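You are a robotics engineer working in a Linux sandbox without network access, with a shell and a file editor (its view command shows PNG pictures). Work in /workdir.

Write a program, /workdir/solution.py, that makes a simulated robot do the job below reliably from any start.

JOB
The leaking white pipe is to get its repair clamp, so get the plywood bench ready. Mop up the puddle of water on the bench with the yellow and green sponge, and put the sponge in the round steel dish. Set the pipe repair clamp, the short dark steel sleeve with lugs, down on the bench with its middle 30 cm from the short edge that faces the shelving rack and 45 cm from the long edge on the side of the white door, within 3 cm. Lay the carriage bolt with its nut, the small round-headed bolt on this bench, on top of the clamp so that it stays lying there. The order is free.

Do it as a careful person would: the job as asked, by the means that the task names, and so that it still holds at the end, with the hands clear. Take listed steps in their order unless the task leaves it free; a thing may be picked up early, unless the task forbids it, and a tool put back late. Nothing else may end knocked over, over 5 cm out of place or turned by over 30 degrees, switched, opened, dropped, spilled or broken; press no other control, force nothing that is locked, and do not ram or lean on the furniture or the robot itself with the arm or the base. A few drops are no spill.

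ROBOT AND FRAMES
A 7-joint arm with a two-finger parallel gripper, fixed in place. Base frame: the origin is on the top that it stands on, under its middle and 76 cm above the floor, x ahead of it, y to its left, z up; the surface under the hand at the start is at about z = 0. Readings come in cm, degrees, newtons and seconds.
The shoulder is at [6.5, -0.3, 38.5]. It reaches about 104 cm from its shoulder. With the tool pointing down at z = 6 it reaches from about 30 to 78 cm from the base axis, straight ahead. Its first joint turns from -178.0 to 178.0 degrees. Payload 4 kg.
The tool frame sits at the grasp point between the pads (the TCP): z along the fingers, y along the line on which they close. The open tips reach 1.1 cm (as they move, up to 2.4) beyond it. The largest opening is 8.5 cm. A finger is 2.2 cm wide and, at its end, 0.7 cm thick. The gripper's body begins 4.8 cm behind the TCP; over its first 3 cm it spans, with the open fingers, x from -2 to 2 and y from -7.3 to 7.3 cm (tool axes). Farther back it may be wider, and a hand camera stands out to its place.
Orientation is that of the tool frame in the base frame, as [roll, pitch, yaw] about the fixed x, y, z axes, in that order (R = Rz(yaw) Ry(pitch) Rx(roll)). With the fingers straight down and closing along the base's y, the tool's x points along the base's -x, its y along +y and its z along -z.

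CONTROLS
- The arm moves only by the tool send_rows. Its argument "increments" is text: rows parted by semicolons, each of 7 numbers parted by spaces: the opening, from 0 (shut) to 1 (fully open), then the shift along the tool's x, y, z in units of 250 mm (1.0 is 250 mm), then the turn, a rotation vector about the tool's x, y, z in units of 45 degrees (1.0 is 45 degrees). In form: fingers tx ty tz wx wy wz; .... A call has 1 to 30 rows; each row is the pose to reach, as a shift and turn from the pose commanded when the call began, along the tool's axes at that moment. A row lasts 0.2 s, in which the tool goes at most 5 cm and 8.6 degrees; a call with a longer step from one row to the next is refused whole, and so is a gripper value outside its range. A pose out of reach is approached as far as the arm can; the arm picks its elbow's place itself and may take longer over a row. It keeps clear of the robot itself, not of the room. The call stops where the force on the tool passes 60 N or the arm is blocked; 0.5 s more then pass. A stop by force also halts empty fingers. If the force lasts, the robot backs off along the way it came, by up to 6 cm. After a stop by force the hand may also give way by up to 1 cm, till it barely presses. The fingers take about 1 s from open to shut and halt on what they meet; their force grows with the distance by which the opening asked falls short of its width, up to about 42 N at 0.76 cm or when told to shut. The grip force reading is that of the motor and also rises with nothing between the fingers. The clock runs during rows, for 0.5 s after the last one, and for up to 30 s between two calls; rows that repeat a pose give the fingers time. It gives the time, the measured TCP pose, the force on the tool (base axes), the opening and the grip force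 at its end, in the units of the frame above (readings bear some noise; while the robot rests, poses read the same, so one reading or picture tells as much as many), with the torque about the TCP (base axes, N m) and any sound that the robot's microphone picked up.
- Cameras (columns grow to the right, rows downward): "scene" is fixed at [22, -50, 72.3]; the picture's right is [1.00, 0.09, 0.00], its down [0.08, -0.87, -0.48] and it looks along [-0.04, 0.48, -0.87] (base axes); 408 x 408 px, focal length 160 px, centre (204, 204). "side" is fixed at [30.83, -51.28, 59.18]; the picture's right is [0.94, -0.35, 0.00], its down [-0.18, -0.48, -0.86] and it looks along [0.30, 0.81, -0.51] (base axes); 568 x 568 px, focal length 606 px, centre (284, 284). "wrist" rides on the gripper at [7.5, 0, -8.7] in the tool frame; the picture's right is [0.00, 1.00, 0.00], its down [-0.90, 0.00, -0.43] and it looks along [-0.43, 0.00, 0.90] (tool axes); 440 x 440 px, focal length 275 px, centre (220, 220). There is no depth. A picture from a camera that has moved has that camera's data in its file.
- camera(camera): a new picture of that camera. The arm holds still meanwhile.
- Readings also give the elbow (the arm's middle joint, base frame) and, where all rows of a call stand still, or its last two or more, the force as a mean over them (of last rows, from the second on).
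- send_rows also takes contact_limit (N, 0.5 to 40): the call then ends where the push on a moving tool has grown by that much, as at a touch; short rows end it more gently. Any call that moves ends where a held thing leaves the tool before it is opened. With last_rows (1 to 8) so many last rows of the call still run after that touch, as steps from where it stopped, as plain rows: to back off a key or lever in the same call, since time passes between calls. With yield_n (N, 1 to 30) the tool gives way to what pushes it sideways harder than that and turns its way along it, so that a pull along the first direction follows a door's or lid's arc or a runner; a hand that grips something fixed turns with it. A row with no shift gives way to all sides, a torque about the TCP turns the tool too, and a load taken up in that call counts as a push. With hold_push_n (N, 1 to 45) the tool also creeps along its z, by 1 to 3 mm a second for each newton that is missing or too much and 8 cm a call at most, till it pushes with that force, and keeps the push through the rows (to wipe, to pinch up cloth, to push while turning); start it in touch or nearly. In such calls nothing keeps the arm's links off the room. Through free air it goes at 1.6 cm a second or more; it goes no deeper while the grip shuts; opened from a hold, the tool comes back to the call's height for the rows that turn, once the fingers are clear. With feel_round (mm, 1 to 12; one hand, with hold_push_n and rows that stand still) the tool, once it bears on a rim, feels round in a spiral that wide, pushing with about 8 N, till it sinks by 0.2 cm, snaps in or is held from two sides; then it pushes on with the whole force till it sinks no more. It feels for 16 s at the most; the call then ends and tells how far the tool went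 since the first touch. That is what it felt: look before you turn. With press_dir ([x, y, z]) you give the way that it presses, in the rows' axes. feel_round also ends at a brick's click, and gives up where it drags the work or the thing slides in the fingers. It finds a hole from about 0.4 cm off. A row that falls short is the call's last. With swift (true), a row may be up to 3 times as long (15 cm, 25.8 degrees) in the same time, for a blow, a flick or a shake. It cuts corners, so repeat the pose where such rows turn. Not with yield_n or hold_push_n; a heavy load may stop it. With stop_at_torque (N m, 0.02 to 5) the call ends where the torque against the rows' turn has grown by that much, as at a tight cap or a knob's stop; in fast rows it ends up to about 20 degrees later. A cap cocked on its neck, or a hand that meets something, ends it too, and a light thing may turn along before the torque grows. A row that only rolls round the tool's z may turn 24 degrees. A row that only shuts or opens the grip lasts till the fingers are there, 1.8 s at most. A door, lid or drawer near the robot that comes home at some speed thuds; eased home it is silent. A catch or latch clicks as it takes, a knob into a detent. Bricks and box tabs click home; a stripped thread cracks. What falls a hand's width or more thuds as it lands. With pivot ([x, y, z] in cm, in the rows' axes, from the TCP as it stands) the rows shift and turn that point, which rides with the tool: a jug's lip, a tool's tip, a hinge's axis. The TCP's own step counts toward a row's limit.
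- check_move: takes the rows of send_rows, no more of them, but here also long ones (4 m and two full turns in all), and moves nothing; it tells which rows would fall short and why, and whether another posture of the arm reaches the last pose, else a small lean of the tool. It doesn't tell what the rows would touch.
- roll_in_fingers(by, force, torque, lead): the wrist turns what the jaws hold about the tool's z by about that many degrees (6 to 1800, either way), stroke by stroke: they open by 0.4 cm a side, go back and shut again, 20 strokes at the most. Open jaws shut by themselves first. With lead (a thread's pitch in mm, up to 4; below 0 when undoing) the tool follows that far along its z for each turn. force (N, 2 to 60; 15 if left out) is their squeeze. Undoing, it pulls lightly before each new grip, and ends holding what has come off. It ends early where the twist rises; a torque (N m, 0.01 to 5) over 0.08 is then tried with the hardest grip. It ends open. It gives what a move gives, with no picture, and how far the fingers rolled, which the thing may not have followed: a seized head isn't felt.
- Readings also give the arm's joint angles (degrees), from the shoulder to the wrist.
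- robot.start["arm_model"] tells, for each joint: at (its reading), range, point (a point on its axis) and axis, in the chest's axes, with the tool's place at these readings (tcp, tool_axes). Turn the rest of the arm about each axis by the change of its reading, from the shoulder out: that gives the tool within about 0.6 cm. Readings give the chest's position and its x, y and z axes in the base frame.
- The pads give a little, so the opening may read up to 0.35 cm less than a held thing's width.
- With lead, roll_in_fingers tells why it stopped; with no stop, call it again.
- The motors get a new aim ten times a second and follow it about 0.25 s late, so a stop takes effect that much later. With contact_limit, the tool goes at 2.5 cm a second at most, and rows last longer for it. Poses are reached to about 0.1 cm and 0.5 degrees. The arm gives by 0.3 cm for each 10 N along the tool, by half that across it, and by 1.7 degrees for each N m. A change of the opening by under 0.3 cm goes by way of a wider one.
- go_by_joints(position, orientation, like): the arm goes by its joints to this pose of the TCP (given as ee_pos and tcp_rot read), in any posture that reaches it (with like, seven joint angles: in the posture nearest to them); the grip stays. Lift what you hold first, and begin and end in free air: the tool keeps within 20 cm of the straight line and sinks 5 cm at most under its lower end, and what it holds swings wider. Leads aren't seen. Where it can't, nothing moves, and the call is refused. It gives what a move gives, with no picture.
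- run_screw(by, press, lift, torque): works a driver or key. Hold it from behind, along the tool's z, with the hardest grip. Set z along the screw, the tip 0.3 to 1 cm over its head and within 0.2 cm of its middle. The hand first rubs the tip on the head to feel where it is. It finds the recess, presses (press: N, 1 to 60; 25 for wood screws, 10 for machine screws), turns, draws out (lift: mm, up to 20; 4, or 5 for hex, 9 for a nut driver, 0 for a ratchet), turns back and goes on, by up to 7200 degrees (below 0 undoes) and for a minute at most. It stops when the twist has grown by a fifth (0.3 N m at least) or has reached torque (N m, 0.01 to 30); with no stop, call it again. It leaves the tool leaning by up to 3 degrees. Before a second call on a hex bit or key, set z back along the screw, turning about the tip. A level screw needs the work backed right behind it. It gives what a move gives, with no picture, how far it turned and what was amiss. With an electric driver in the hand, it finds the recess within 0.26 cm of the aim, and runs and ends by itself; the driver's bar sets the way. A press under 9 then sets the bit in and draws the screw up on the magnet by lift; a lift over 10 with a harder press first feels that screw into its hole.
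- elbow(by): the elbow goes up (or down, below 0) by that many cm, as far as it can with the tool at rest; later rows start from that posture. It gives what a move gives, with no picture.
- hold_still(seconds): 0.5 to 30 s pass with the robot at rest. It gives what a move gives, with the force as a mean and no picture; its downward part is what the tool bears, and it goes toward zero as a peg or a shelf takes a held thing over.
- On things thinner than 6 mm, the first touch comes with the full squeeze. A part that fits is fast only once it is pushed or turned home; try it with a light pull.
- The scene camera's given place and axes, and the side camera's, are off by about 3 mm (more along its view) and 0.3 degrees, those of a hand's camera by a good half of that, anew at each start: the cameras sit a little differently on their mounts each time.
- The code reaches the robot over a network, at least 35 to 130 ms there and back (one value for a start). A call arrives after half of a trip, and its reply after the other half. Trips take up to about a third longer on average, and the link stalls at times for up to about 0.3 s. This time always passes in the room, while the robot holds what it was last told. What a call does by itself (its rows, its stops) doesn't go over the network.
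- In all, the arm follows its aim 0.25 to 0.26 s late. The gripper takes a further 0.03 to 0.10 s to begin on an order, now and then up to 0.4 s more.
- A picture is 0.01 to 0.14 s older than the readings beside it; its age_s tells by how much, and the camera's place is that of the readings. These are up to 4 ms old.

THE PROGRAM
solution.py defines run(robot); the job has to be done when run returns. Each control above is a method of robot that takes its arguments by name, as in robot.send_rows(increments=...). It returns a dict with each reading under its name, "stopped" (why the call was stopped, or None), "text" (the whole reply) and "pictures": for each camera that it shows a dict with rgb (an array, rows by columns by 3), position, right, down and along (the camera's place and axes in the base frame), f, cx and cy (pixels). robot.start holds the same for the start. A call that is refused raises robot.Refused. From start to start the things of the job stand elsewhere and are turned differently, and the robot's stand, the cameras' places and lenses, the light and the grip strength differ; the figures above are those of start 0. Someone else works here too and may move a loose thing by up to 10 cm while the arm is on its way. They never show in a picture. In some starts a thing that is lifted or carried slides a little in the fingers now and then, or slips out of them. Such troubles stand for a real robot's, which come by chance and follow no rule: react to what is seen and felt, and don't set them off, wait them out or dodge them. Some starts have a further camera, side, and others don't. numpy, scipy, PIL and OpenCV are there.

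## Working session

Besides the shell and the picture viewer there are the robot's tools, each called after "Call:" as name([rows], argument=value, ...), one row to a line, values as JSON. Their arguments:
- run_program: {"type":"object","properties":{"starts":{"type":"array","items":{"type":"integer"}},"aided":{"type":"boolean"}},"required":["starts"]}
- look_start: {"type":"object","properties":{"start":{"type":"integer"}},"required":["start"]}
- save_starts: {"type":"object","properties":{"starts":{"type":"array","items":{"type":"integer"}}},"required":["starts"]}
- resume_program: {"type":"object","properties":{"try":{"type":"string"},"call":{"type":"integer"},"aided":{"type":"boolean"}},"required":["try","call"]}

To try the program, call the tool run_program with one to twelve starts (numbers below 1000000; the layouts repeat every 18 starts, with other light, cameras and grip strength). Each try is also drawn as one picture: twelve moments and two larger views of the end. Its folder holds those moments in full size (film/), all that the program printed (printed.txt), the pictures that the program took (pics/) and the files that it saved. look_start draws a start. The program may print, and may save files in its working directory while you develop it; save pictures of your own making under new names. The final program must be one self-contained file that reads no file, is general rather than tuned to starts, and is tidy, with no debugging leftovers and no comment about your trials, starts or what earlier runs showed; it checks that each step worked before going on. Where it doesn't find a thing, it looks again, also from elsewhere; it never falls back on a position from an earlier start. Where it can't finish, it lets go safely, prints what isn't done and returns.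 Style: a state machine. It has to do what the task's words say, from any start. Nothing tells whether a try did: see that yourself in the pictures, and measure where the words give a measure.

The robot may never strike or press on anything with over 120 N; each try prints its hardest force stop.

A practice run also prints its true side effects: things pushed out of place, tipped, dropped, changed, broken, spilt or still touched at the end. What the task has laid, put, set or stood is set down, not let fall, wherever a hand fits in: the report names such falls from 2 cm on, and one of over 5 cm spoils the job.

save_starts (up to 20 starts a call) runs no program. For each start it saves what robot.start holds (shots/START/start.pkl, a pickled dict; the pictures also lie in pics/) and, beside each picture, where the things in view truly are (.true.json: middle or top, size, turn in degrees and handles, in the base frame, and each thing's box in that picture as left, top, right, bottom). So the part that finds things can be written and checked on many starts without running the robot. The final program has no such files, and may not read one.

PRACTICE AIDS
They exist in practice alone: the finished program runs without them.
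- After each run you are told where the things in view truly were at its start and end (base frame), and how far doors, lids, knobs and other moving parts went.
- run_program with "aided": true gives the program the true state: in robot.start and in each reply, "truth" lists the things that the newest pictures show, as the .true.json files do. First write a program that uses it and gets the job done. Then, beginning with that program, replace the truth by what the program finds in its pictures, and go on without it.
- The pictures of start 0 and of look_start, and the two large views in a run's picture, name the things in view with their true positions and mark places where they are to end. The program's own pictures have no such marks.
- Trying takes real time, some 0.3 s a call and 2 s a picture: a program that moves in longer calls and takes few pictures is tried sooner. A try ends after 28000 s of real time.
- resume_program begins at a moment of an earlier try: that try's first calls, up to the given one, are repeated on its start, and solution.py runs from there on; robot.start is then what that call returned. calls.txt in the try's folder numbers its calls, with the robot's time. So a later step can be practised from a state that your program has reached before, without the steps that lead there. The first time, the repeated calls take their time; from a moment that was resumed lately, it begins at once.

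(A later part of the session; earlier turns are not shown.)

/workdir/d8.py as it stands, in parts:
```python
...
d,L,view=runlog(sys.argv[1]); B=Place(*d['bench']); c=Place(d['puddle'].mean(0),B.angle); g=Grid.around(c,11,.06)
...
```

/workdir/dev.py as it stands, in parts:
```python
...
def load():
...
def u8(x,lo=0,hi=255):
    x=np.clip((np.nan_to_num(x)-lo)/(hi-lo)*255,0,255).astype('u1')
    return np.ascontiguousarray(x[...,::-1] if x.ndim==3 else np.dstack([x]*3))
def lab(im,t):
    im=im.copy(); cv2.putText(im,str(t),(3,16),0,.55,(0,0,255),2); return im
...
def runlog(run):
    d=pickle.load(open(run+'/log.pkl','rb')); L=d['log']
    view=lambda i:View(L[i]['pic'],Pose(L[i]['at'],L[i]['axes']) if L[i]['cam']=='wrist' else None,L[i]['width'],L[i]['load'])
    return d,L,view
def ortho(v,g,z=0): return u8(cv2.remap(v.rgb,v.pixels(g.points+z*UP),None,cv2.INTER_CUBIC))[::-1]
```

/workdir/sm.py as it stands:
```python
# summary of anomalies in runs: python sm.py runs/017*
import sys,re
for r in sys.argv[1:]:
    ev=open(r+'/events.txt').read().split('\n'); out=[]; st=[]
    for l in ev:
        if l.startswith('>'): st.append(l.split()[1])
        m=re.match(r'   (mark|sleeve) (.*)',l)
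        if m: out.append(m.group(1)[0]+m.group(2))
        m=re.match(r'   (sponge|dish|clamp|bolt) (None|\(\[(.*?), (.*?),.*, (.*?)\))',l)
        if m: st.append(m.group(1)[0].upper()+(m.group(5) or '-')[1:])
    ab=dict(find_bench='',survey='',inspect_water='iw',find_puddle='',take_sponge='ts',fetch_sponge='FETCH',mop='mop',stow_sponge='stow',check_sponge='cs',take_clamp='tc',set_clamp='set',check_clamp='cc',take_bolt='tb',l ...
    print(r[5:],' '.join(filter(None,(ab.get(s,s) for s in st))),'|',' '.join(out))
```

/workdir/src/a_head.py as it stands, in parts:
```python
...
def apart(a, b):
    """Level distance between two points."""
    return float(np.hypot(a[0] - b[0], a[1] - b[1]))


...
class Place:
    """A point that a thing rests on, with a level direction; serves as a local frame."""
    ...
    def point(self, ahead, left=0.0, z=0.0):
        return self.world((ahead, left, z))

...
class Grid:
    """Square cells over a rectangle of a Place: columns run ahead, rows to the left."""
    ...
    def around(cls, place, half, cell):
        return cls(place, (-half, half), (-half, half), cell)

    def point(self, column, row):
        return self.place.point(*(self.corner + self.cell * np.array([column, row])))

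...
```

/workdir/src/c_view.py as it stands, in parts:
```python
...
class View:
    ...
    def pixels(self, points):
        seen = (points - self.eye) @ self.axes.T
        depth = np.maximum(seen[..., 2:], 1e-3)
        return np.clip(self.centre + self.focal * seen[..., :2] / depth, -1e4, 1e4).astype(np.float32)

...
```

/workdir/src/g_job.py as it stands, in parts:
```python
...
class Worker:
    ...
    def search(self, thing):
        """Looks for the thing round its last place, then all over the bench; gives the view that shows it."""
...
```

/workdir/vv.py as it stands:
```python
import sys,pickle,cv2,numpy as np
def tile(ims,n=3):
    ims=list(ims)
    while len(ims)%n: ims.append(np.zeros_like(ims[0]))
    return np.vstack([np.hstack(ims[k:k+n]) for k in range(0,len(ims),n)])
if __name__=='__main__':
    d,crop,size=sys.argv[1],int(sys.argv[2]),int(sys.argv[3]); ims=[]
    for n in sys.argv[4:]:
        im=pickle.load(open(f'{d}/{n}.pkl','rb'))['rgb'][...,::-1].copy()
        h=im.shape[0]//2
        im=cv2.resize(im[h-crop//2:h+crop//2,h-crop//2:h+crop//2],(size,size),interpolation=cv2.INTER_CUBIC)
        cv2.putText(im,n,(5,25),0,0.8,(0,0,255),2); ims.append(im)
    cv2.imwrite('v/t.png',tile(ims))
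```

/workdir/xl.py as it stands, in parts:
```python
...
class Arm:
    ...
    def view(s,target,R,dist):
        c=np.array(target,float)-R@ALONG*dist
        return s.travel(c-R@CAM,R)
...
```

Call:
run_program(starts=[269,287,217,218,222,225,227,230])

```text
start 269: the program ran to its end; ended at 187 s after 88 calls; force stops 0; side effects: none; picture: runs/017_start269/film.png
truly, at the start (base frame, cm): sponge middle [1.2, 31.6, 1.6]; steel parts dish middle [14.7, -31.3, 2.1], turned 97.0 degrees; pipe repair clamp middle [54.2, -0.3, 0.5], turned -96.0 degrees; plywood bench top top [10.0, -29.0, 0.0], turned -90.0 degrees; carriage bolt middle [42.0, -0.4, 0.9], turned -90.0 degrees; short 5/8 inch socket middle [44.2, 15.7, 4.2], turned -90.0 degrees; ratchet square drive middle [44.2, 15.7, 2.8], turned to -0.0 degrees (shut 0.0, open 360.0); deep 9/16 inch socket middle [45.1, 10.1, 3.2], turned -78.0 degrees; ratchet wrench middle [49.5, 20.2, 1.1], turned 40.0 degrees; wrench thumb screw middle [50.9, 14.0, 0.5], turned to 2170.6 degrees (shut 0.0, open 2276.0); wrench sliding jaw middle [50.7, 11.8, 0.6], slid to 2.05 (shut 0.0, open 2.2); adjustable wrench middle [53.7, 16.7, 0.5], turned -138.0 degrees; 3/8 inch hex nut middle [42.0, 1.3, 0.7], turned -90.0 degrees; pipe repair clamp sprung half middle [54.8, -0.4, 3.0], turned to 16.4 degrees (shut 0.0, open 60.0)
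truly, at the end (base frame, cm): sponge middle [14.6, -31.6, 3.0]; steel parts dish middle [14.7, -31.3, 2.1], turned 97.0 degrees; pipe repair clamp middle [31.8, 16.9, 0.5], turned -56.0 degrees; plywood bench top top [10.0, -29.0, 0.0], turned -90.0 degrees; carriage bolt middle [31.2, 16.7, 4.1], turned -25.0 degrees; 3/8 inch hex nut middle [30.0, 15.7, 3.6], turned -25.0 degrees; pipe repair clamp sprung half middle [32.2, 17.2, 3.0], turned to 15.9 degrees (shut 0.0, open 60.0); short 5/8 inch socket middle [44.2, 15.7, 4.2], turned -90.0 degrees; ratchet square drive middle [44.2, 15.7, 2.8], turned to -0.0 degrees (shut 0.0, open 360.0); deep 9/16 inch socket middle [45.1, 10.1, 3.2], turned -78.0 degrees; ratchet wrench middle [49.5, 20.2, 1.1], turned 40.0 degrees; wrench thumb screw middle [50.9, 14.0, 0.5], turned to 2170.6 degrees (shut 0.0, open 2276.0); wrench sliding jaw middle [50.7, 11.8, 0.6], slid to 2.05 (shut 0.0, open 2.2); adjustable wrench middle [53.7, 16.7, 0.5], turned -138.0 degrees
truly, parts that move: ratchet square drive turns from 0 (shut) to 360 (open) degrees: -0 at the start, -0 to -0 on the way, -0 at the end; wrench thumb screw turns from 0 (shut) to 2276 (open) degrees: 2170.6 at the start, 2170.6 to 2170.6 on the way, 2170.6 at the end; wrench sliding jaw slides from 0 (shut) to 22 (open) mm: 20.5 at the start, 20.5 to 20.5 on the way, 20.5 at the end; pipe repair clamp sprung half turns from 0 (shut) to 60 (open) degrees: 16.4 at the start, 14.9 to 16.5 on the way, 15.9 at the end; hose connector release collar slides from 0 (shut) to 4 (open) mm: -0 at the start, -0 to -0 on the way, -0 at the end; ratchet reversing lever turns from -25 (shut) to 25 (open) degrees: -25 at the start, -25 to -25 on the way, -25 at the end
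The bench is ready.

start 287: the program ran to its end; ended at 183 s after 87 calls; force stops 0; side effects: none; picture: runs/017_start287/film.png
truly, at the start (base frame, cm): sponge middle [1.2, 31.6, 1.6]; steel parts dish middle [14.7, -31.3, 2.1], turned 97.0 degrees; pipe repair clamp middle [54.2, -0.3, 0.5], turned -96.0 degrees; plywood bench top top [10.0, -29.0, 0.0], turned -90.0 degrees; carriage bolt middle [42.0, -0.4, 0.9], turned -90.0 degrees; short 5/8 inch socket middle [44.2, 15.7, 4.2], turned -90.0 degrees; ratchet square drive middle [44.2, 15.7, 2.8], turned to -0.0 degrees (shut 0.0, open 360.0); ratchet wrench middle [49.5, 20.2, 1.1], turned 40.0 degrees; deep 9/16 inch socket middle [45.1, 10.1, 3.2], turned -78.0 degrees; wrench thumb screw middle [50.9, 14.0, 0.5], turned to 2170.6 degrees (shut 0.0, open 2276.0); adjustable wrench middle [53.7, 16.7, 0.5], turned -138.0 degrees; wrench sliding jaw middle [50.7, 11.8, 0.6], slid to 2.05 (shut 0.0, open 2.2); 3/8 inch hex nut middle [42.0, 1.3, 0.7], turned -90.0 degrees; pipe repair clamp sprung half middle [54.8, -0.4, 3.0], turned to 16.4 degrees (shut 0.0, open 60.0); orange bucket middle [53.1, 37.8, -20.7], turned 86.0 degrees
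truly, at the end (base frame, cm): sponge middle [15.1, -31.6, 3.0]; steel parts dish middle [14.7, -31.3, 2.1], turned 97.0 degrees; pipe repair clamp middle [31.5, 17.2, 0.5], turned -56.0 degrees; plywood bench top top [10.0, -29.0, 0.0], turned -90.0 degrees; carriage bolt middle [30.8, 16.6, 4.1], turned 32.0 degrees; 3/8 inch hex nut middle [32.2, 17.5, 4.3], turned 32.0 degrees; pipe repair clamp sprung half middle [32.0, 17.5, 3.0], turned to 16.1 degrees (shut 0.0, open 60.0); short 5/8 inch socket middle [44.2, 15.7, 4.2], turned -90.0 degrees; ratchet square drive middle [44.2, 15.7, 2.8], turned to -0.0 degrees (shut 0.0, open 360.0); deep 9/16 inch socket middle [45.1, 10.1, 3.2], turned -78.0 degrees; ratchet wrench middle [49.5, 20.2, 1.1], turned 40.0 degrees; wrench thumb screw middle [50.9, 14.0, 0.5], turned to 2170.6 degrees (shut 0.0, open 2276.0); wrench sliding jaw middle [50.7, 11.8, 0.6], slid to 2.05 (shut 0.0, open 2.2); adjustable wrench middle [53.7, 16.7, 0.5], turned -138.0 degrees
truly, parts that move: ratchet square drive turns from 0 (shut) to 360 (open) degrees: -0 at the start, -0 to -0 on the way, -0 at the end; wrench thumb screw turns from 0 (shut) to 2276 (open) degrees: 2170.6 at the start, 2170.6 to 2170.6 on the way, 2170.6 at the end; wrench sliding jaw slides from 0 (shut) to 22 (open) mm: 20.5 at the start, 20.5 to 20.5 on the way, 20.5 at the end; pipe repair clamp sprung half turns from 0 (shut) to 60 (open) degrees: 16.4 at the start, 16.1 to 16.6 on the way, 16.1 at the end; hose connector release collar slides from 0 (shut) to 4 (open) mm: -0 at the start, -0 to -0 on the way, -0 at the end; ratchet reversing lever turns from -25 (shut) to 25 (open) degrees: -25 at the start, -25 to -25 on the way, -25 at the end
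The bench is ready.

start 217: the program ran to its end; ended at 168 s after 85 calls; force stops 0; side effects: none; picture: runs/017_start217/film.png
truly, at the start (base frame, cm): sponge middle [52.1, 52.5, 1.6]; steel parts dish middle [40.2, 28.1, 2.1], turned 103.0 degrees; pipe repair clamp middle [69.9, 7.4, 0.5], turned -141.0 degrees; plywood bench top top [18.4, 18.4, 0.0], turned -135.0 degrees; carriage bolt middle [61.3, 16.0, 0.9], turned -135.0 degrees; capped plastic pipe middle [55.8, -8.2, 1.7], turned -55.0 degrees; pipe repair clamp sprung half middle [70.3, 7.0, 3.0], turned to 16.4 degrees (shut 0.0, open 60.0); hose connector release collar middle [35.0, -22.5, 1.7], slid to -0.0 (shut 0.0, open 0.4); red supply valve lever middle [30.0, -31.4, 13.1], turned to 0.0 degrees (shut 0.0, open 90.0); hose quick connector middle [33.9, -23.3, 1.7], turned -56.0 degrees; 3/8 inch hex nut middle [62.4, 17.2, 0.7], turned -135.0 degrees; deep 9/16 inch socket middle [70.9, 21.3, 3.2], turned -123.0 degrees; orange bucket middle [54.0, -6.4, -20.7], turned -173.0 degrees
truly, at the end (base frame, cm): sponge middle [40.1, 28.0, 3.0]; steel parts dish middle [40.2, 28.1, 2.1], turned 103.0 degrees; pipe repair clamp middle [65.9, 35.6, 0.5], turned -59.0 degrees; plywood bench top top [18.4, 18.4, 0.0], turned -135.0 degrees; carriage bolt middle [65.4, 35.3, 4.1], turned 31.0 degrees; 3/8 inch hex nut middle [66.8, 36.2, 4.3], turned 31.0 degrees; pipe repair clamp sprung half middle [66.4, 35.9, 3.0], turned to 16.0 degrees (shut 0.0, open 60.0); short 5/8 inch socket middle [74.2, 25.9, 4.2], turned -135.0 degrees; ratchet square drive middle [74.2, 25.9, 2.8], turned to -0.0 degrees (shut 0.0, open 360.0); deep 9/16 inch socket middle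 [70.9, 21.3, 3.2], turned -123.0 degrees; ratchet wrench middle [81.1, 25.3, 1.1], turned -5.0 degrees; wrench sliding jaw middle [76.0, 18.5, 0.6], slid to 2.05 (shut 0.0, open 2.2); wrench thumb screw middle [77.7, 19.9, 0.5], turned to 2170.6 degrees (shut 0.0, open 2276.0); adjustable wrench middle [81.6, 19.8, 0.5], turned 177.0 degrees
truly, parts that move: pipe repair clamp sprung half turns from 0 (shut) to 60 (open) degrees: 16.4 at the start, 16 to 16.6 on the way, 16 at the end; hose connector release collar slides from 0 (shut) to 4 (open) mm: -0 at the start, -0 to -0 on the way, -0 at the end; red supply valve lever turns from 0 (shut) to 90 (open) degrees: 0 at the start, 0 to 0 on the way, 0 at the end; ratchet square drive turns from 0 (shut) to 360 (open) degrees: -0 at the start, -0 to -0 on the way, -0 at the end; wrench sliding jaw slides from 0 (shut) to 22 (open) mm: 20.5 at the start, 20.5 to 20.5 on the way, 20.5 at the end; wrench thumb screw turns from 0 (shut) to 2276 (open) degrees: 2170.6 at the start, 2170.6 to 2170.6 on the way, 2170.6 at the end; ratchet reversing lever turns from -25 (shut) to 25 (open) degrees: -25 at the start, -25 to -25 on the way, -25 at the end
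The bench is ready.

start 218: the program ran to its end; ended at 176 s after 97 calls; force stops 0; side effects: none; picture: runs/017_start218/film.png
truly, at the start (base frame, cm): sponge middle [63.5, 50.2, 1.6]; steel parts dish middle [40.7, 18.1, 2.1], turned 14.0 degrees; pipe repair clamp middle [80.5, 3.9, 0.5], turned -141.0 degrees; plywood bench top top [29.0, 14.9, 0.0], turned -135.0 degrees; carriage bolt middle [71.9, 12.5, 0.9], turned -135.0 degrees; capped plastic pipe middle [66.4, -11.7, 1.7], turned -55.0 degrees; hose connector release collar middle [45.7, -26.0, 1.7], slid to -0.0 (shut 0.0, open 0.4); pipe repair clamp sprung half middle [80.9, 3.4, 3.0], turned to 16.4 degrees (shut 0.0, open 60.0); hose quick connector middle [44.5, -26.8, 1.7], turned -56.0 degrees; 3/8 inch hex nut middle [73.0, 13.7, 0.7], turned -135.0 degrees; orange bucket middle [64.6, -10.0, -20.7], turned -173.0 degrees; deep 9/16 inch socket middle [81.5, 17.7, 3.2], turned -123.0 degrees; wrench sliding jaw middle [86.6, 15.0, 0.6], slid to 2.05 (shut 0.0, open 2.2); wrench thumb screw middle [88.3, 16.4, 0.5], turned to 2170.6 degrees (shut 0.0, open 2276.0); short 5/8 inch socket middle [84.8, 22.3, 4.2], turned -135.0 degrees; ratchet square drive middle [84.8, 22.3, 2.8], turned to -0.0 degrees (shut 0.0, open 360.0)
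truly, at the end (base frame, cm): sponge middle [41.0, 17.8, 3.0]; steel parts dish middle [40.7, 18.1, 2.1], turned 14.0 degrees; pipe repair clamp middle [76.9, 31.7, 0.5], turned -66.0 degrees; plywood bench top top [29.0, 14.9, 0.0], turned -135.0 degrees; carriage bolt middle [76.7, 31.1, 4.2], turned 23.0 degrees; 3/8 inch hex nut middle [78.2, 31.8, 4.3], turned 23.0 degrees; pipe repair clamp sprung half middle [77.4, 31.9, 3.0], turned to 16.0 degrees (shut 0.0, open 60.0); short 5/8 inch socket middle [84.8, 22.3, 4.2], turned -135.0 degrees; ratchet square drive middle [84.8, 22.3, 2.8], turned to -0.0 degrees (shut 0.0, open 360.0); deep 9/16 inch socket middle [81.5, 17.7, 3.2], turned -123.0 degrees; ratchet wrench middle [91.7, 21.7, 1.1], turned -5.0 degrees; wrench sliding jaw middle [86.6, 15.0, 0.6], slid to 2.05 (shut 0.0, open 2.2); wrench thumb screw middle [88.3, 16.4, 0.5], turned to 2170.6 degrees (shut 0.0, open 2276.0); adjustable wrench middle [92.2, 16.3, 0.5], turned 177.0 degrees
truly, parts that move: hose connector release collar slides from 0 (shut) to 4 (open) mm: -0 at the start, -0 to -0 on the way, -0 at the end; pipe repair clamp sprung half turns from 0 (shut) to 60 (open) degrees: 16.4 at the start, 16 to 16.5 on the way, 16 at the end; wrench sliding jaw slides from 0 (shut) to 22 (open) mm: 20.5 at the start, 20.5 to 20.5 on the way, 20.5 at the end; wrench thumb screw turns from 0 (shut) to 2276 (open) degrees: 2170.6 at the start, 2170.6 to 2170.6 on the way, 2170.6 at the end; ratchet square drive turns from 0 (shut) to 360 (open) degrees: -0 at the start, -0 to -0 on the way, -0 at the end; ratchet reversing lever turns from -25 (shut) to 25 (open) degrees: -25 at the start, -25 to -25 on the way, -25 at the end
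The bench is ready.

start 222: the program ran to its end; ended at 162 s after 82 calls; force stops 0; side effects: none; picture: runs/017_start222/film.png
truly, at the start (base frame, cm): sponge middle [69.1, 35.6, 1.6]; steel parts dish middle [39.3, 39.3, 2.1], turned -149.0 degrees; pipe repair clamp middle [77.0, 7.4, 0.5], turned -141.0 degrees; plywood bench top top [25.5, 18.4, 0.0], turned -135.0 degrees; carriage bolt middle [68.3, 16.0, 0.9], turned -135.0 degrees; capped plastic pipe middle [62.9, -8.2, 1.7], turned -55.0 degrees; red supply valve lever middle [37.0, -31.4, 13.1], turned to 0.0 degrees (shut 0.0, open 90.0); hose connector release collar middle [42.1, -22.5, 1.7], slid to -0.0 (shut 0.0, open 0.4); hose quick connector middle [41.0, -23.3, 1.7], turned -56.0 degrees; pipe repair clamp sprung half middle [77.3, 7.0, 3.0], turned to 16.4 degrees (shut 0.0, open 60.0); 3/8 inch hex nut middle [69.5, 17.2, 0.7], turned -135.0 degrees; orange bucket middle [61.0, -6.4, -20.7], turned -173.0 degrees
truly, at the end (base frame, cm): sponge middle [39.4, 39.2, 3.0]; steel parts dish middle [39.3, 39.3, 2.1], turned -149.0 degrees; pipe repair clamp middle [73.1, 35.6, 0.5], turned -62.0 degrees; plywood bench top top [25.5, 18.4, 0.0], turned -135.0 degrees; carriage bolt middle [72.6, 35.2, 4.1], turned 28.0 degrees; 3/8 inch hex nut middle [74.1, 35.9, 4.3], turned 28.0 degrees; pipe repair clamp sprung half middle [73.5, 35.8, 3.0], turned to 16.0 degrees (shut 0.0, open 60.0); short 5/8 inch socket middle [81.2, 25.9, 4.2], turned -135.0 degrees; ratchet square drive middle [81.2, 25.9, 2.8], turned to -0.0 degrees (shut 0.0, open 360.0); deep 9/16 inch socket middle [77.9, 21.3, 3.2], turned -123.0 degrees; ratchet wrench middle [88.2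, 25.3, 1.1], turned -5.0 degrees; wrench sliding jaw middle [83.1, 18.5, 0.6], slid to 2.05 (shut 0.0, open 2.2); wrench thumb screw middle [84.8, 19.9, 0.5], turned to 2170.6 degrees (shut 0.0, open 2276.0); adjustable wrench middle [88.7, 19.8, 0.5], turned 177.0 degrees
truly, parts that move: red supply valve lever turns from 0 (shut) to 90 (open) degrees: 0 at the start, 0 to 0 on the way, 0 at the end; hose connector release collar slides from 0 (shut) to 4 (open) mm: -0 at the start, -0 to -0 on the way, -0 at the end; pipe repair clamp sprung half turns from 0 (shut) to 60 (open) degrees: 16.4 at the start, 16 to 16.7 on the way, 16 at the end; ratchet square drive turns from 0 (shut) to 360 (open) degrees: -0 at the start, -0 to -0 on the way, -0 at the end; wrench sliding jaw slides from 0 (shut) to 22 (open) mm: 20.5 at the start, 20.5 to 20.5 on the way, 20.5 at the end; wrench thumb screw turns from 0 (shut) to 2276 (open) degrees: 2170.6 at the start, 2170.6 to 2170.6 on the way, 2170.6 at the end; ratchet reversing lever turns from -25 (shut) to 25 (open) degrees: -25 at the start, -25 to -25 on the way, -25 at the end
The bench is ready.

start 225: the program ran to its end; ended at 186 s after 99 calls; force stops 0; side effects: none; picture: runs/017_start225/film.png
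truly, at the start (base frame, cm): sponge middle [50.1, 57.6, 1.6]; steel parts dish middle [45.5, 31.1, 2.1], turned -157.0 degrees; pipe repair clamp middle [73.5, -3.2, 0.5], turned -141.0 degrees; plywood bench top top [21.9, 7.8, 0.0], turned -135.0 degrees; carriage bolt middle [64.8, 5.4, 0.9], turned -135.0 degrees; capped plastic pipe middle [59.3, -18.8, 1.7], turned -55.0 degrees; pipe repair clamp sprung half middle [73.8, -3.6, 3.0], turned to 16.4 degrees (shut 0.0, open 60.0); hose connector release collar middle [38.6, -33.1, 1.7], slid to -0.0 (shut 0.0, open 0.4); hose quick connector middle [37.4, -33.9, 1.7], turned -56.0 degrees; 3/8 inch hex nut middle [66.0, 6.6, 0.7], turned -135.0 degrees; orange bucket middle [57.5, -17.0, -20.7], turned -173.0 degrees; deep 9/16 inch socket middle [74.4, 10.7, 3.2], turned -123.0 degrees; wrench sliding jaw middle [79.6, 7.9, 0.6], slid to 2.05 (shut 0.0, open 2.2); short 5/8 inch socket middle [77.7, 15.2, 4.2], turned -135.0 degrees; adjustable wrench middle [85.1, 9.2, 0.5], turned 177.0 degrees
truly, at the end (base frame, cm): sponge middle [45.7, 31.3, 3.0]; steel parts dish middle [45.5, 31.1, 2.1], turned -157.0 degrees; pipe repair clamp middle [69.7, 25.2, 0.5], turned -69.0 degrees; plywood bench top top [21.9, 7.8, 0.0], turned -135.0 degrees; carriage bolt middle [69.3, 25.0, 4.1], turned 20.0 degrees; 3/8 inch hex nut middle [70.8, 25.6, 4.3], turned 20.0 degrees; pipe repair clamp sprung half middle [70.2, 25.4, 3.0], turned to 16.0 degrees (shut 0.0, open 60.0); short 5/8 inch socket middle [77.7, 15.2, 4.2], turned -135.0 degrees; ratchet square drive middle [77.7, 15.2, 2.8], turned to -0.0 degrees (shut 0.0, open 360.0); deep 9/16 inch socket middle [74.4, 10.7, 3.2], turned -123.0 degrees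; ratchet wrench middle [84.7, 14.7, 1.1], turned -5.0 degrees; wrench sliding jaw middle [79.6, 7.9, 0.6], slid to 2.05 (shut 0.0, open 2.2); wrench thumb screw middle [81.2, 9.3, 0.5], turned to 2170.6 degrees (shut 0.0, open 2276.0); adjustable wrench middle [85.1, 9.2, 0.5], turned 177.0 degrees
truly, parts that move: pipe repair clamp sprung half turns from 0 (shut) to 60 (open) degrees: 16.4 at the start, 16 to 16.5 on the way, 16 at the end; hose connector release collar slides from 0 (shut) to 4 (open) mm: -0 at the start, -0 to -0 on the way, -0 at the end; wrench sliding jaw slides from 0 (shut) to 22 (open) mm: 20.5 at the start, 20.5 to 20.5 on the way, 20.5 at the end; ratchet square drive turns from 0 (shut) to 360 (open) degrees: -0 at the start, -0 to -0 on the way, -0 at the end; wrench thumb screw turns from 0 (shut) to 2276 (open) degrees: 2170.6 at the start, 2170.6 to 2170.6 on the way, 2170.6 at the end; ratchet reversing lever turns from -25 (shut) to 25 (open) degrees: -25 at the start, -25 to -25 on the way, -25 at the end
The bench is ready.

start 227: the program ran to its end; ended at 176 s after 97 calls; force stops 0; side effects: none; picture: runs/017_start227/film.png
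truly, at the start (base frame, cm): sponge middle [70.8, 50.5, 1.6]; steel parts dish middle [42.4, 24.2, 2.1], turned -99.0 degrees; pipe repair clamp middle [77.0, 7.4, 0.5], turned -141.0 degrees; plywood bench top top [25.5, 18.4, 0.0], turned -135.0 degrees; carriage bolt middle [68.3, 16.0, 0.9], turned -135.0 degrees
truly, at the end (base frame, cm): sponge middle [42.4, 24.1, 3.0]; steel parts dish middle [42.4, 24.2, 2.1], turned -99.0 degrees; pipe repair clamp middle [73.3, 35.7, 0.5], turned -62.0 degrees; plywood bench top top [25.5, 18.4, 0.0], turned -135.0 degrees; carriage bolt middle [72.8, 35.4, 4.1], turned 26.0 degrees; 3/8 inch hex nut middle [74.3, 36.2, 4.3], turned 26.0 degrees; pipe repair clamp sprung half middle [73.7, 36.0, 3.0], turned to 16.1 degrees (shut 0.0, open 60.0); short 5/8 inch socket middle [81.2, 25.9, 4.2], turned -135.0 degrees; ratchet square drive middle [81.2, 25.9, 2.8], turned to -0.0 degrees (shut 0.0, open 360.0); deep 9/16 inch socket middle [77.9, 21.3, 3.2], turned -123.0 degrees; ratchet wrench middle [88.2, 25.3, 1.1], turned -5.0 degrees; wrench sliding jaw middle [83.1, 18.5, 0.6], slid to 2.05 (shut 0.0, open 2.2); wrench thumb screw middle [84.8, 19.9, 0.5], turned to 2170.6 degrees (shut 0.0, open 2276.0); adjustable wrench middle [88.7, 19.8, 0.5], turned 177.0 degrees
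truly, parts that move: ratchet square drive turns from 0 (shut) to 360 (open) degrees: -0 at the start, -0 to -0 on the way, -0 at the end; wrench sliding jaw slides from 0 (shut) to 22 (open) mm: 20.5 at the start, 20.5 to 20.5 on the way, 20.5 at the end; wrench thumb screw turns from 0 (shut) to 2276 (open) degrees: 2170.6 at the start, 2170.6 to 2170.6 on the way, 2170.6 at the end; pipe repair clamp sprung half turns from 0 (shut) to 60 (open) degrees: 16.4 at the start, 16.1 to 16.6 on the way, 16.1 at the end; hose connector release collar slides from 0 (shut) to 4 (open) mm: -0 at the start, -0 to -0 on the way, -0 at the end; ratchet reversing lever turns from -25 (shut) to 25 (open) degrees: -25 at the start, -25 to -25 on the way, -25 at the end
The bench is ready.

start 230: the program ran to its end; ended at 189 s after 97 calls; force stops 0; side effects: none; picture: runs/017_start230/film.png
truly, at the start (base frame, cm): sponge middle [75.4, 44.1, 1.6]; steel parts dish middle [29.8, 30.4, 2.1], turned 64.0 degrees; pipe repair clamp middle [73.5, 3.9, 0.5], turned -141.0 degrees; plywood bench top top [21.9, 14.9, 0.0], turned -135.0 degrees; carriage bolt middle [64.8, 12.5, 0.9], turned -135.0 degrees; 3/8 inch hex nut middle [66.0, 13.7, 0.7], turned -135.0 degrees; deep 9/16 inch socket middle [74.4, 17.7, 3.2], turned -123.0 degrees; pipe repair clamp sprung half middle [73.8, 3.4, 3.0], turned to 16.4 degrees (shut 0.0, open 60.0); short 5/8 inch socket middle [77.7, 22.3, 4.2], turned -135.0 degrees; ratchet square drive middle [77.7, 22.3, 2.8], turned to -0.0 degrees (shut 0.0, open 360.0); capped plastic pipe middle [59.3, -11.7, 1.7], turned -55.0 degrees; wrench sliding jaw middle [79.6, 15.0, 0.6], slid to 2.05 (shut 0.0, open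 2.2); wrench thumb screw middle [81.2, 16.4, 0.5], turned to 2170.6 degrees (shut 0.0, open 2276.0); ratchet wrench middle [84.7, 21.7, 1.1], turned -5.0 degrees; adjustable wrench middle [85.1, 16.3, 0.5], turned 177.0 degrees
truly, at the end (base frame, cm): sponge middle [30.0, 30.6, 3.0]; steel parts dish middle [29.8, 30.4, 2.1], turned 64.0 degrees; pipe repair clamp middle [69.8, 32.1, 0.5], turned -62.0 degrees; plywood bench top top [21.9, 14.9, 0.0], turned -135.0 degrees; carriage bolt middle [69.5, 31.8, 4.1], turned 26.0 degrees; 3/8 inch hex nut middle [70.9, 32.6, 4.3], turned 26.0 degrees; pipe repair clamp sprung half middle [70.2, 32.4, 3.0], turned to 16.1 degrees (shut 0.0, open 60.0); short 5/8 inch socket middle [77.7, 22.3, 4.2], turned -135.0 degrees; ratchet square drive middle [77.7, 22.3, 2.8], turned to -0.0 degrees (shut 0.0, open 360.0); deep 9/16 inch socket middle [74.4, 17.7, 3.2], turned -123.0 degrees; ratchet wrench middle [84.7, 21.7, 1.1], turned -5.0 degrees; wrench sliding jaw middle [79.6, 15.0, 0.6], slid to 2.05 (shut 0.0, open 2.2); wrench thumb screw middle [81.2, 16.4, 0.5], turned to 2170.6 degrees (shut 0.0, open 2276.0); adjustable wrench middle [85.1, 16.3, 0.5], turned 177.0 degrees
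truly, parts that move: pipe repair clamp sprung half turns from 0 (shut) to 60 (open) degrees: 16.4 at the start, 15.9 to 16.6 on the way, 16.1 at the end; ratchet square drive turns from 0 (shut) to 360 (open) degrees: -0 at the start, -0 to -0 on the way, -0 at the end; wrench sliding jaw slides from 0 (shut) to 22 (open) mm: 20.5 at the start, 20.5 to 20.5 on the way, 20.5 at the end; wrench thumb screw turns from 0 (shut) to 2276 (open) degrees: 2170.6 at the start, 2170.6 to 2170.6 on the way, 2170.6 at the end; hose connector release collar slides from 0 (shut) to 4 (open) mm: -0 at the start, -0 to -0 on the way, -0 at the end; ratchet reversing lever turns from -25 (shut) to 25 (open) degrees: -25 at the start, -25 to -25 on the way, -25 at the end
The bench is ready.
```

```bash
cd /workdir
python sm.py runs/017*; python - <<'E'
import glob,re
for r in sorted(glob.glob('runs/01[567]*')):
    ev=open(r+'/events.txt').read().split('\n'); st=None; hold=False
    for l in ev:
        if l.startswith('>'): st=l.split()[1]
        m=re.search(r'send\d+ .* w=(\S+) gf=(\S+)',l)
        if m and st in('mop','stow_sponge','set_clamp','lay_bolt','fetch_sponge'):
            w,g=float(m.group(1)),float(m.group(2))
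            ok={'mop':4.7<w<5 and g>4,'stow_sponge':4.7<w<5 and g>4 or w>7.5,'set_clamp':2.5<w<2.7 or 5.3<w<5.7,'lay_bolt':.85<w<1 or 2.1<w<2.3,'fetch_sponge':4.2<w<4.7 or w>8.3}[st]
            if not ok: print(r,st,l[:130])
    print(r[5:],[re.search(r'z=(\S+)',l).group(1) for l in ev if 'stopped' in l][:5])
E
```

```text
017_start217 iw iw ts S.0 mop stow D.56 cs D.98 S.98 iw tc C.96 set cc C.86 tb B.94 lay cc C.84 rev cs D.85 S.98 cc C.85 | s1.00 seen 0.27 m0.326 m0.326
017_start218 iw iw ts S.99 FETCH ts S.99 mop stow D.57 cs D.98 S.96 iw tc C.93 set cc C.86 tb B.94 lay cc C.83 rev cs D.84 S.97 cc C.83 | s1.00 seen 0.27 m0.404 m0.387
017_start222 iw iw ts S.94 mop stow D.58 cs D.98 S.96 iw tc C.95 set cc C.84 tb B.94 lay cc C.83 rev cs D.84 S.97 cc C.82 | s1.00 seen 0.23 m0.298 m0.304
017_start225 iw iw ts S.99 FETCH ts S.99 mop stow D.58 cs D.93 S.98 iw tc C.89 set cc C.81 tb B.86 lay cc C.8 rev cs D.84 S.98 cc C.8 | s1.00 seen 0.27 m0.347 m0.326
017_start227 iw iw ts S.0 FETCH ts S.99 mop stow D.57 cs D.98 S.97 iw tc C.93 set cc C.84 tb B.94 lay cc C.85 rev cs D.86 S.97 cc C.86 | s1.00 seen 0.21 m0.317 m0.331
017_start230 iw iw ts S.0 FETCH ts S.99 mop stow D.57 cs D.95 S.96 iw tc C.91 set cc C.88 tb B.93 lay cc C.84 rev cs D.81 S.96 cc C.86 | s1.00 seen 0.22 m0.387 m0.405
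017_start269 iw iw ts S.0 mop stow D.57 cs D.96 S.91 iw tc C.97 set cc C.84 tb B.95 lay cc C.81 rev cs D.84 S.89 cc C.8 | s1.00 seen 0.06 m0.530 m0.512
017_start287 iw iw ts S.99 mop stow D.58 cs D.86 S.83 iw tc C.95 set cc C.83 tb B.88 lay cc C.68 rev cs D.78 S.82 cc C.67 | s1.00 seen 0.29 m0.473 m0.382
015_start210 ['3.74', '3.30', '4.65', '2.91']
015_start211 ['3.44', '3.28', '4.72', '2.85']
015_start214 ['3.50', '3.08', '4.52', '2.85']
015_start215 ['3.24', '4.70', '2.72']
016_start200 ['3.06', '3.27', '4.70', '2.82']
016_start205 ['3.25', '4.69', '2.88']
016_start206 ['3.52', '3.34', '4.80', '2.97']
runs/016_start213 stow_sponge    send28  t=94.0 at=[6.9, 32.6] z=8.91 aim=8.91 w=4.77 gf=3.7 F=[0.1, -0.5, 0.7]  
016_start213 ['3.51', '4.95', '2.61']
016_start233 ['3.34', '4.76', '2.78', '2.81', '2.72']
016_start251 ['3.31', '4.73', '2.95', '2.76', '2.84']
017_start217 ['3.37', '4.73', '2.83']
runs/017_start218 lay_bolt    send2  t=163.4 at=[76.0, 30.8] z=6.12 aim=6.11 w=2.31 gf=0.1 F=[-0.5, -0.6, -0.3]  
017_start218 ['3.00', '3.41', '4.80', '2.91']
017_start222 ['3.32', '4.70', '2.94']
017_start225 ['2.62', '3.22', '4.67', '2.85']
017_start227 ['3.09', '3.31', '4.74', '2.97']
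017_start230 ['3.38', '3.39', '4.83', '2.83']
runs/017_start269 mop    send3  t=59.9 at=[1.1, 31.5] z=5.72 aim=5.73 w=4.70 gf=5.1 F=[0.3, 0.5, 0.0]  
runs/017_start269 mop    send37  t=68.5 at=[46.1, -17.3] z=5.57 aim=5.70 w=4.70 gf=5.6 F=[0.5, 0.0, -1.1]  
runs/017_start269 mop    send1  t=70.1 at=[46.2, -17.4] z=5.61 aim=5.57 w=4.70 gf=5.9 F=[0.2, -0.9, 0.1]  
runs/017_start269 mop    send14 {'contact_limit': 3.0} t=72.9 at=[46.2, -17.5] z=3.22 aim=1.70 w=4.70 gf=6.2 F=[-0.1, -0.7, 0.9] stopped in row 11: the 
runs/017_start269 mop    send1  t=73.7 at=[46.2, -17.4] z=3.16 aim=3.22 w=4.70 gf=7.1 F=[0.0, -0.4, 1.7]  
runs/017_start269 mop    send14  t=77.1 at=[47.6, -10.6] z=3.32 aim=3.22 w=4.70 gf=6.4 F=[-0.4, 0.2, 0.3]  
runs/017_start269 mop    send7  t=79.1 at=[50.8, -11.1] z=3.18 aim=3.22 w=4.70 gf=6.6 F=[-1.3, -0.6, 0.6]  
runs/017_start269 mop    send15  t=82.7 at=[49.7, -18.1] z=3.24 aim=3.22 w=4.70 gf=6.9 F=[-1.0, 1.2, 1.5]  
runs/017_start269 mop    send14  t=86.1 at=[50.9, -11.4] z=3.31 aim=3.22 w=4.70 gf=6.5 F=[-0.5, -1.1, 1.2]  
runs/017_start269 mop    send7  t=88.1 at=[47.7, -10.4] z=3.19 aim=3.22 w=4.70 gf=6.6 F=[1.1, -1.0, 2.2]  
runs/017_start269 mop    send15  t=91.7 at=[46.1, -17.4] z=3.19 aim=3.22 w=4.70 gf=6.8 F=[0.2, 1.4, 1.3]  
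runs/017_start269 stow_sponge    send3  t=93.0 at=[46.1, -17.5] z=6.12 aim=6.04 w=4.70 gf=5.9 F=[-0.6, -0.2, -1.2]  
runs/017_start269 stow_sponge    send20  t=97.7 at=[14.6, -31.5] z=8.58 aim=8.62 w=4.70 gf=5.3 F=[-0.6, -0.3, 0.2]  
runs/017_start269 stow_sponge    send1  t=98.9 at=[14.6, -31.6] z=8.55 aim=8.58 w=4.70 gf=6.4 F=[0.4, -1.2, -0.4]  
runs/017_start269 stow_sponge    send18 {'contact_limit': 3.0} t=102.8 at=[14.6, -31.6] z=4.60 aim=3.42 w=4.70 gf=6.2 F=[0.3, 0.2, 1.8] stopped in row 16: the f
017_start269 ['3.22', '4.60', '2.82']
017_start287 ['3.27', '4.74', '2.69']
```

```bash
cd /workdir && cat > mv.py <<'E'
# per run: error of the goal, things found away from the layout's start place, remaining wet area
from dev import *
import json,re
def truth(n):
    T={}
    for f in glob.glob(f'shots/{n%18}/pics/*.true.json'):
        for t in json.load(open(f))['things']: T[t['name']]=t
    return T
if __name__=='__main__':
  for r in sys.argv[1:]:
    n=int(r.split('start')[1]); T=truth(n); d,L,view=runlog(r); b=T['plywood bench top']; B=Place(np.array(b['top']),b['yaw']+180)
    o=[]
    for nm,k in(('sponge','sponge'),('dish','steel parts dish'),('clamp','pipe repair clamp'),('bolt','carriage bolt')):
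        m=re.search(rf'   {nm} \(\[(.*?), (.*?),',open(r+'/events.txt').read())
        if m and k in T and apart([float(m.group(1)),float(m.group(2))],T[k]['centre'])>1: o.append(f"{nm} MOVED {m.groups()} {T[k]['centre']}")
    g=B.point(46,-21.9); print(r[5:],'goal',g[:2].round(1),'est err',round(apart(Place(*d['bench']).point(46,-7),g),2),*o)
E
python mv.py runs/01[567]*; cat d8.py
```

```text
015_start210 goal [31.9 67. ] est err 0.34
015_start211 goal [ 35.4 -66.4] est err 0.53
015_start214 goal [69.9 31.9] est err 0.27
015_start215 goal [31.9 17. ] est err 0.48
016_start200 goal [77.  31.9] est err 0.3
016_start205 goal [66.4 35.4] est err 0.52
016_start206 goal [62.8 31.8] est err 0.36
016_start213 goal [48.7 31.8] est err 0.18
016_start233 goal [31.9 17. ] est err 0.33
016_start251 goal [31.9 17. ] est err 0.39
017_start217 goal [66.4 35.4] est err 0.48
017_start218 goal [77.  31.9] est err 0.33
017_start222 goal [73.5 35.4] est err 0.52
017_start225 goal [69.9 24.8] est err 0.46
017_start227 goal [73.5 35.4] est err 0.35
017_start230 goal [69.9 31.9] est err 0.25
017_start269 goal [31.9 17. ] est err 0.43
017_start287 goal [31.9 17. ] est err 0.47
from dev import *
d,L,view=runlog(sys.argv[1]); B=Place(*d['bench']); c=Place(d['puddle'].mean(0),B.angle); g=Grid.around(c,11,.06)
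idx=[int(x) for x in sys.argv[2:]]; ims=[];ws=[]
for i in idx:
    v=view(i); ims.append(lab(ortho(v,g),i)); ws.append(u8(v.sample(v.logs@np.float32([-5.9,-3.2,5.1]),g.points),-.3,1.7)[::-1])
cv2.imwrite('v/t.png',tile(ims+ws,len(idx)))
```

View /workdir/runs/017_start269/film.png

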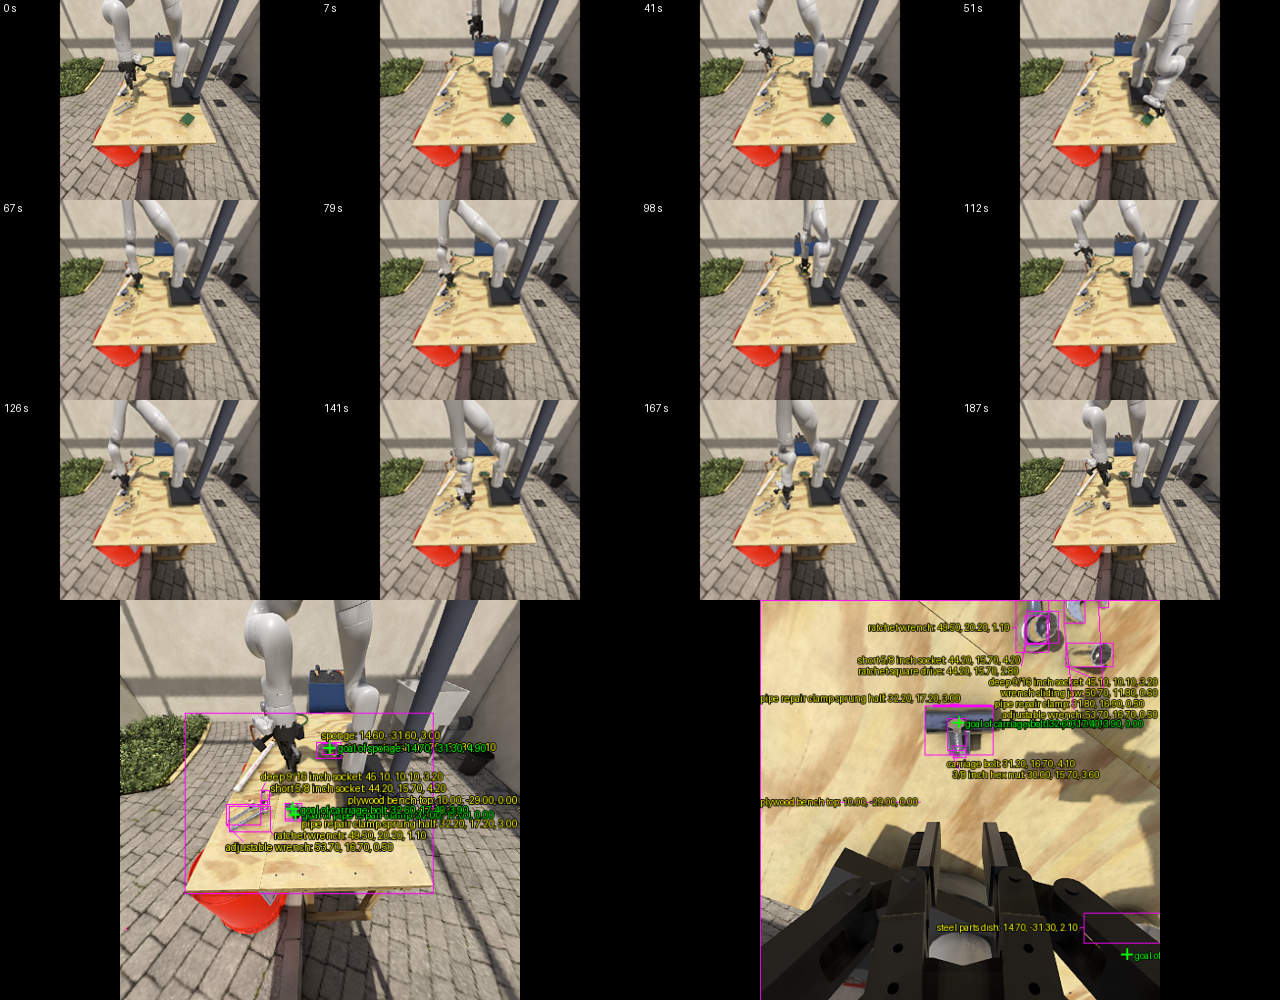

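```bash
cd /workdir && cat > rv.py <<'E'
# result montage: puddle before, after (2 views), sponge in dish, bolt on clamp
from dev import *
from mv import truth
cols=[]
for r in sys.argv[1:]:
    n=int(r.split('start')[1]); d,L,view=runlog(r); B=Place(*d['bench']); g=Grid.around(Place(d['puddle'].mean(0),B.angle),9.45,.1)
    iw=[i for i,e in enumerate(L) if e['state']=='inspect_water']; cs=[i for i,e in enumerate(L) if e['state']=='check_sponge'][-1]; cc=[i for i,e in enumerate(L) if e['state']=='check_clamp'][-1]
    def st(v): 
        a=cv2.remap(v.rgb,v.pixels(g.points),None,cv2.INTER_CUBIC); m=np.median(a.reshape(-1,3),0); return u8(128+(a-m)*2.5+(m-m.mean())*.5)[::-1]
    ims=[lab(st(view(iw[1])),n),st(view(iw[-2])),st(view(iw[-1]))]
    ims.append(ortho(view(cs),Grid.around(Place(L[cs]['places']['dish'][0]),9.45,.1),3))
    c=L[cc]['places']['clamp']; ims.append(ortho(view(cc),Grid.around(Place(c[0],c[1]-90),4.725,.05),3.5))
    cols.append(np.vstack([cv2.resize(np.ascontiguousarray(i),(190,190)) for i in ims]))
cv2.imwrite('v/t.png',np.hstack(cols))
E
python rv.py runs/017*
```

```text
(no output)
```

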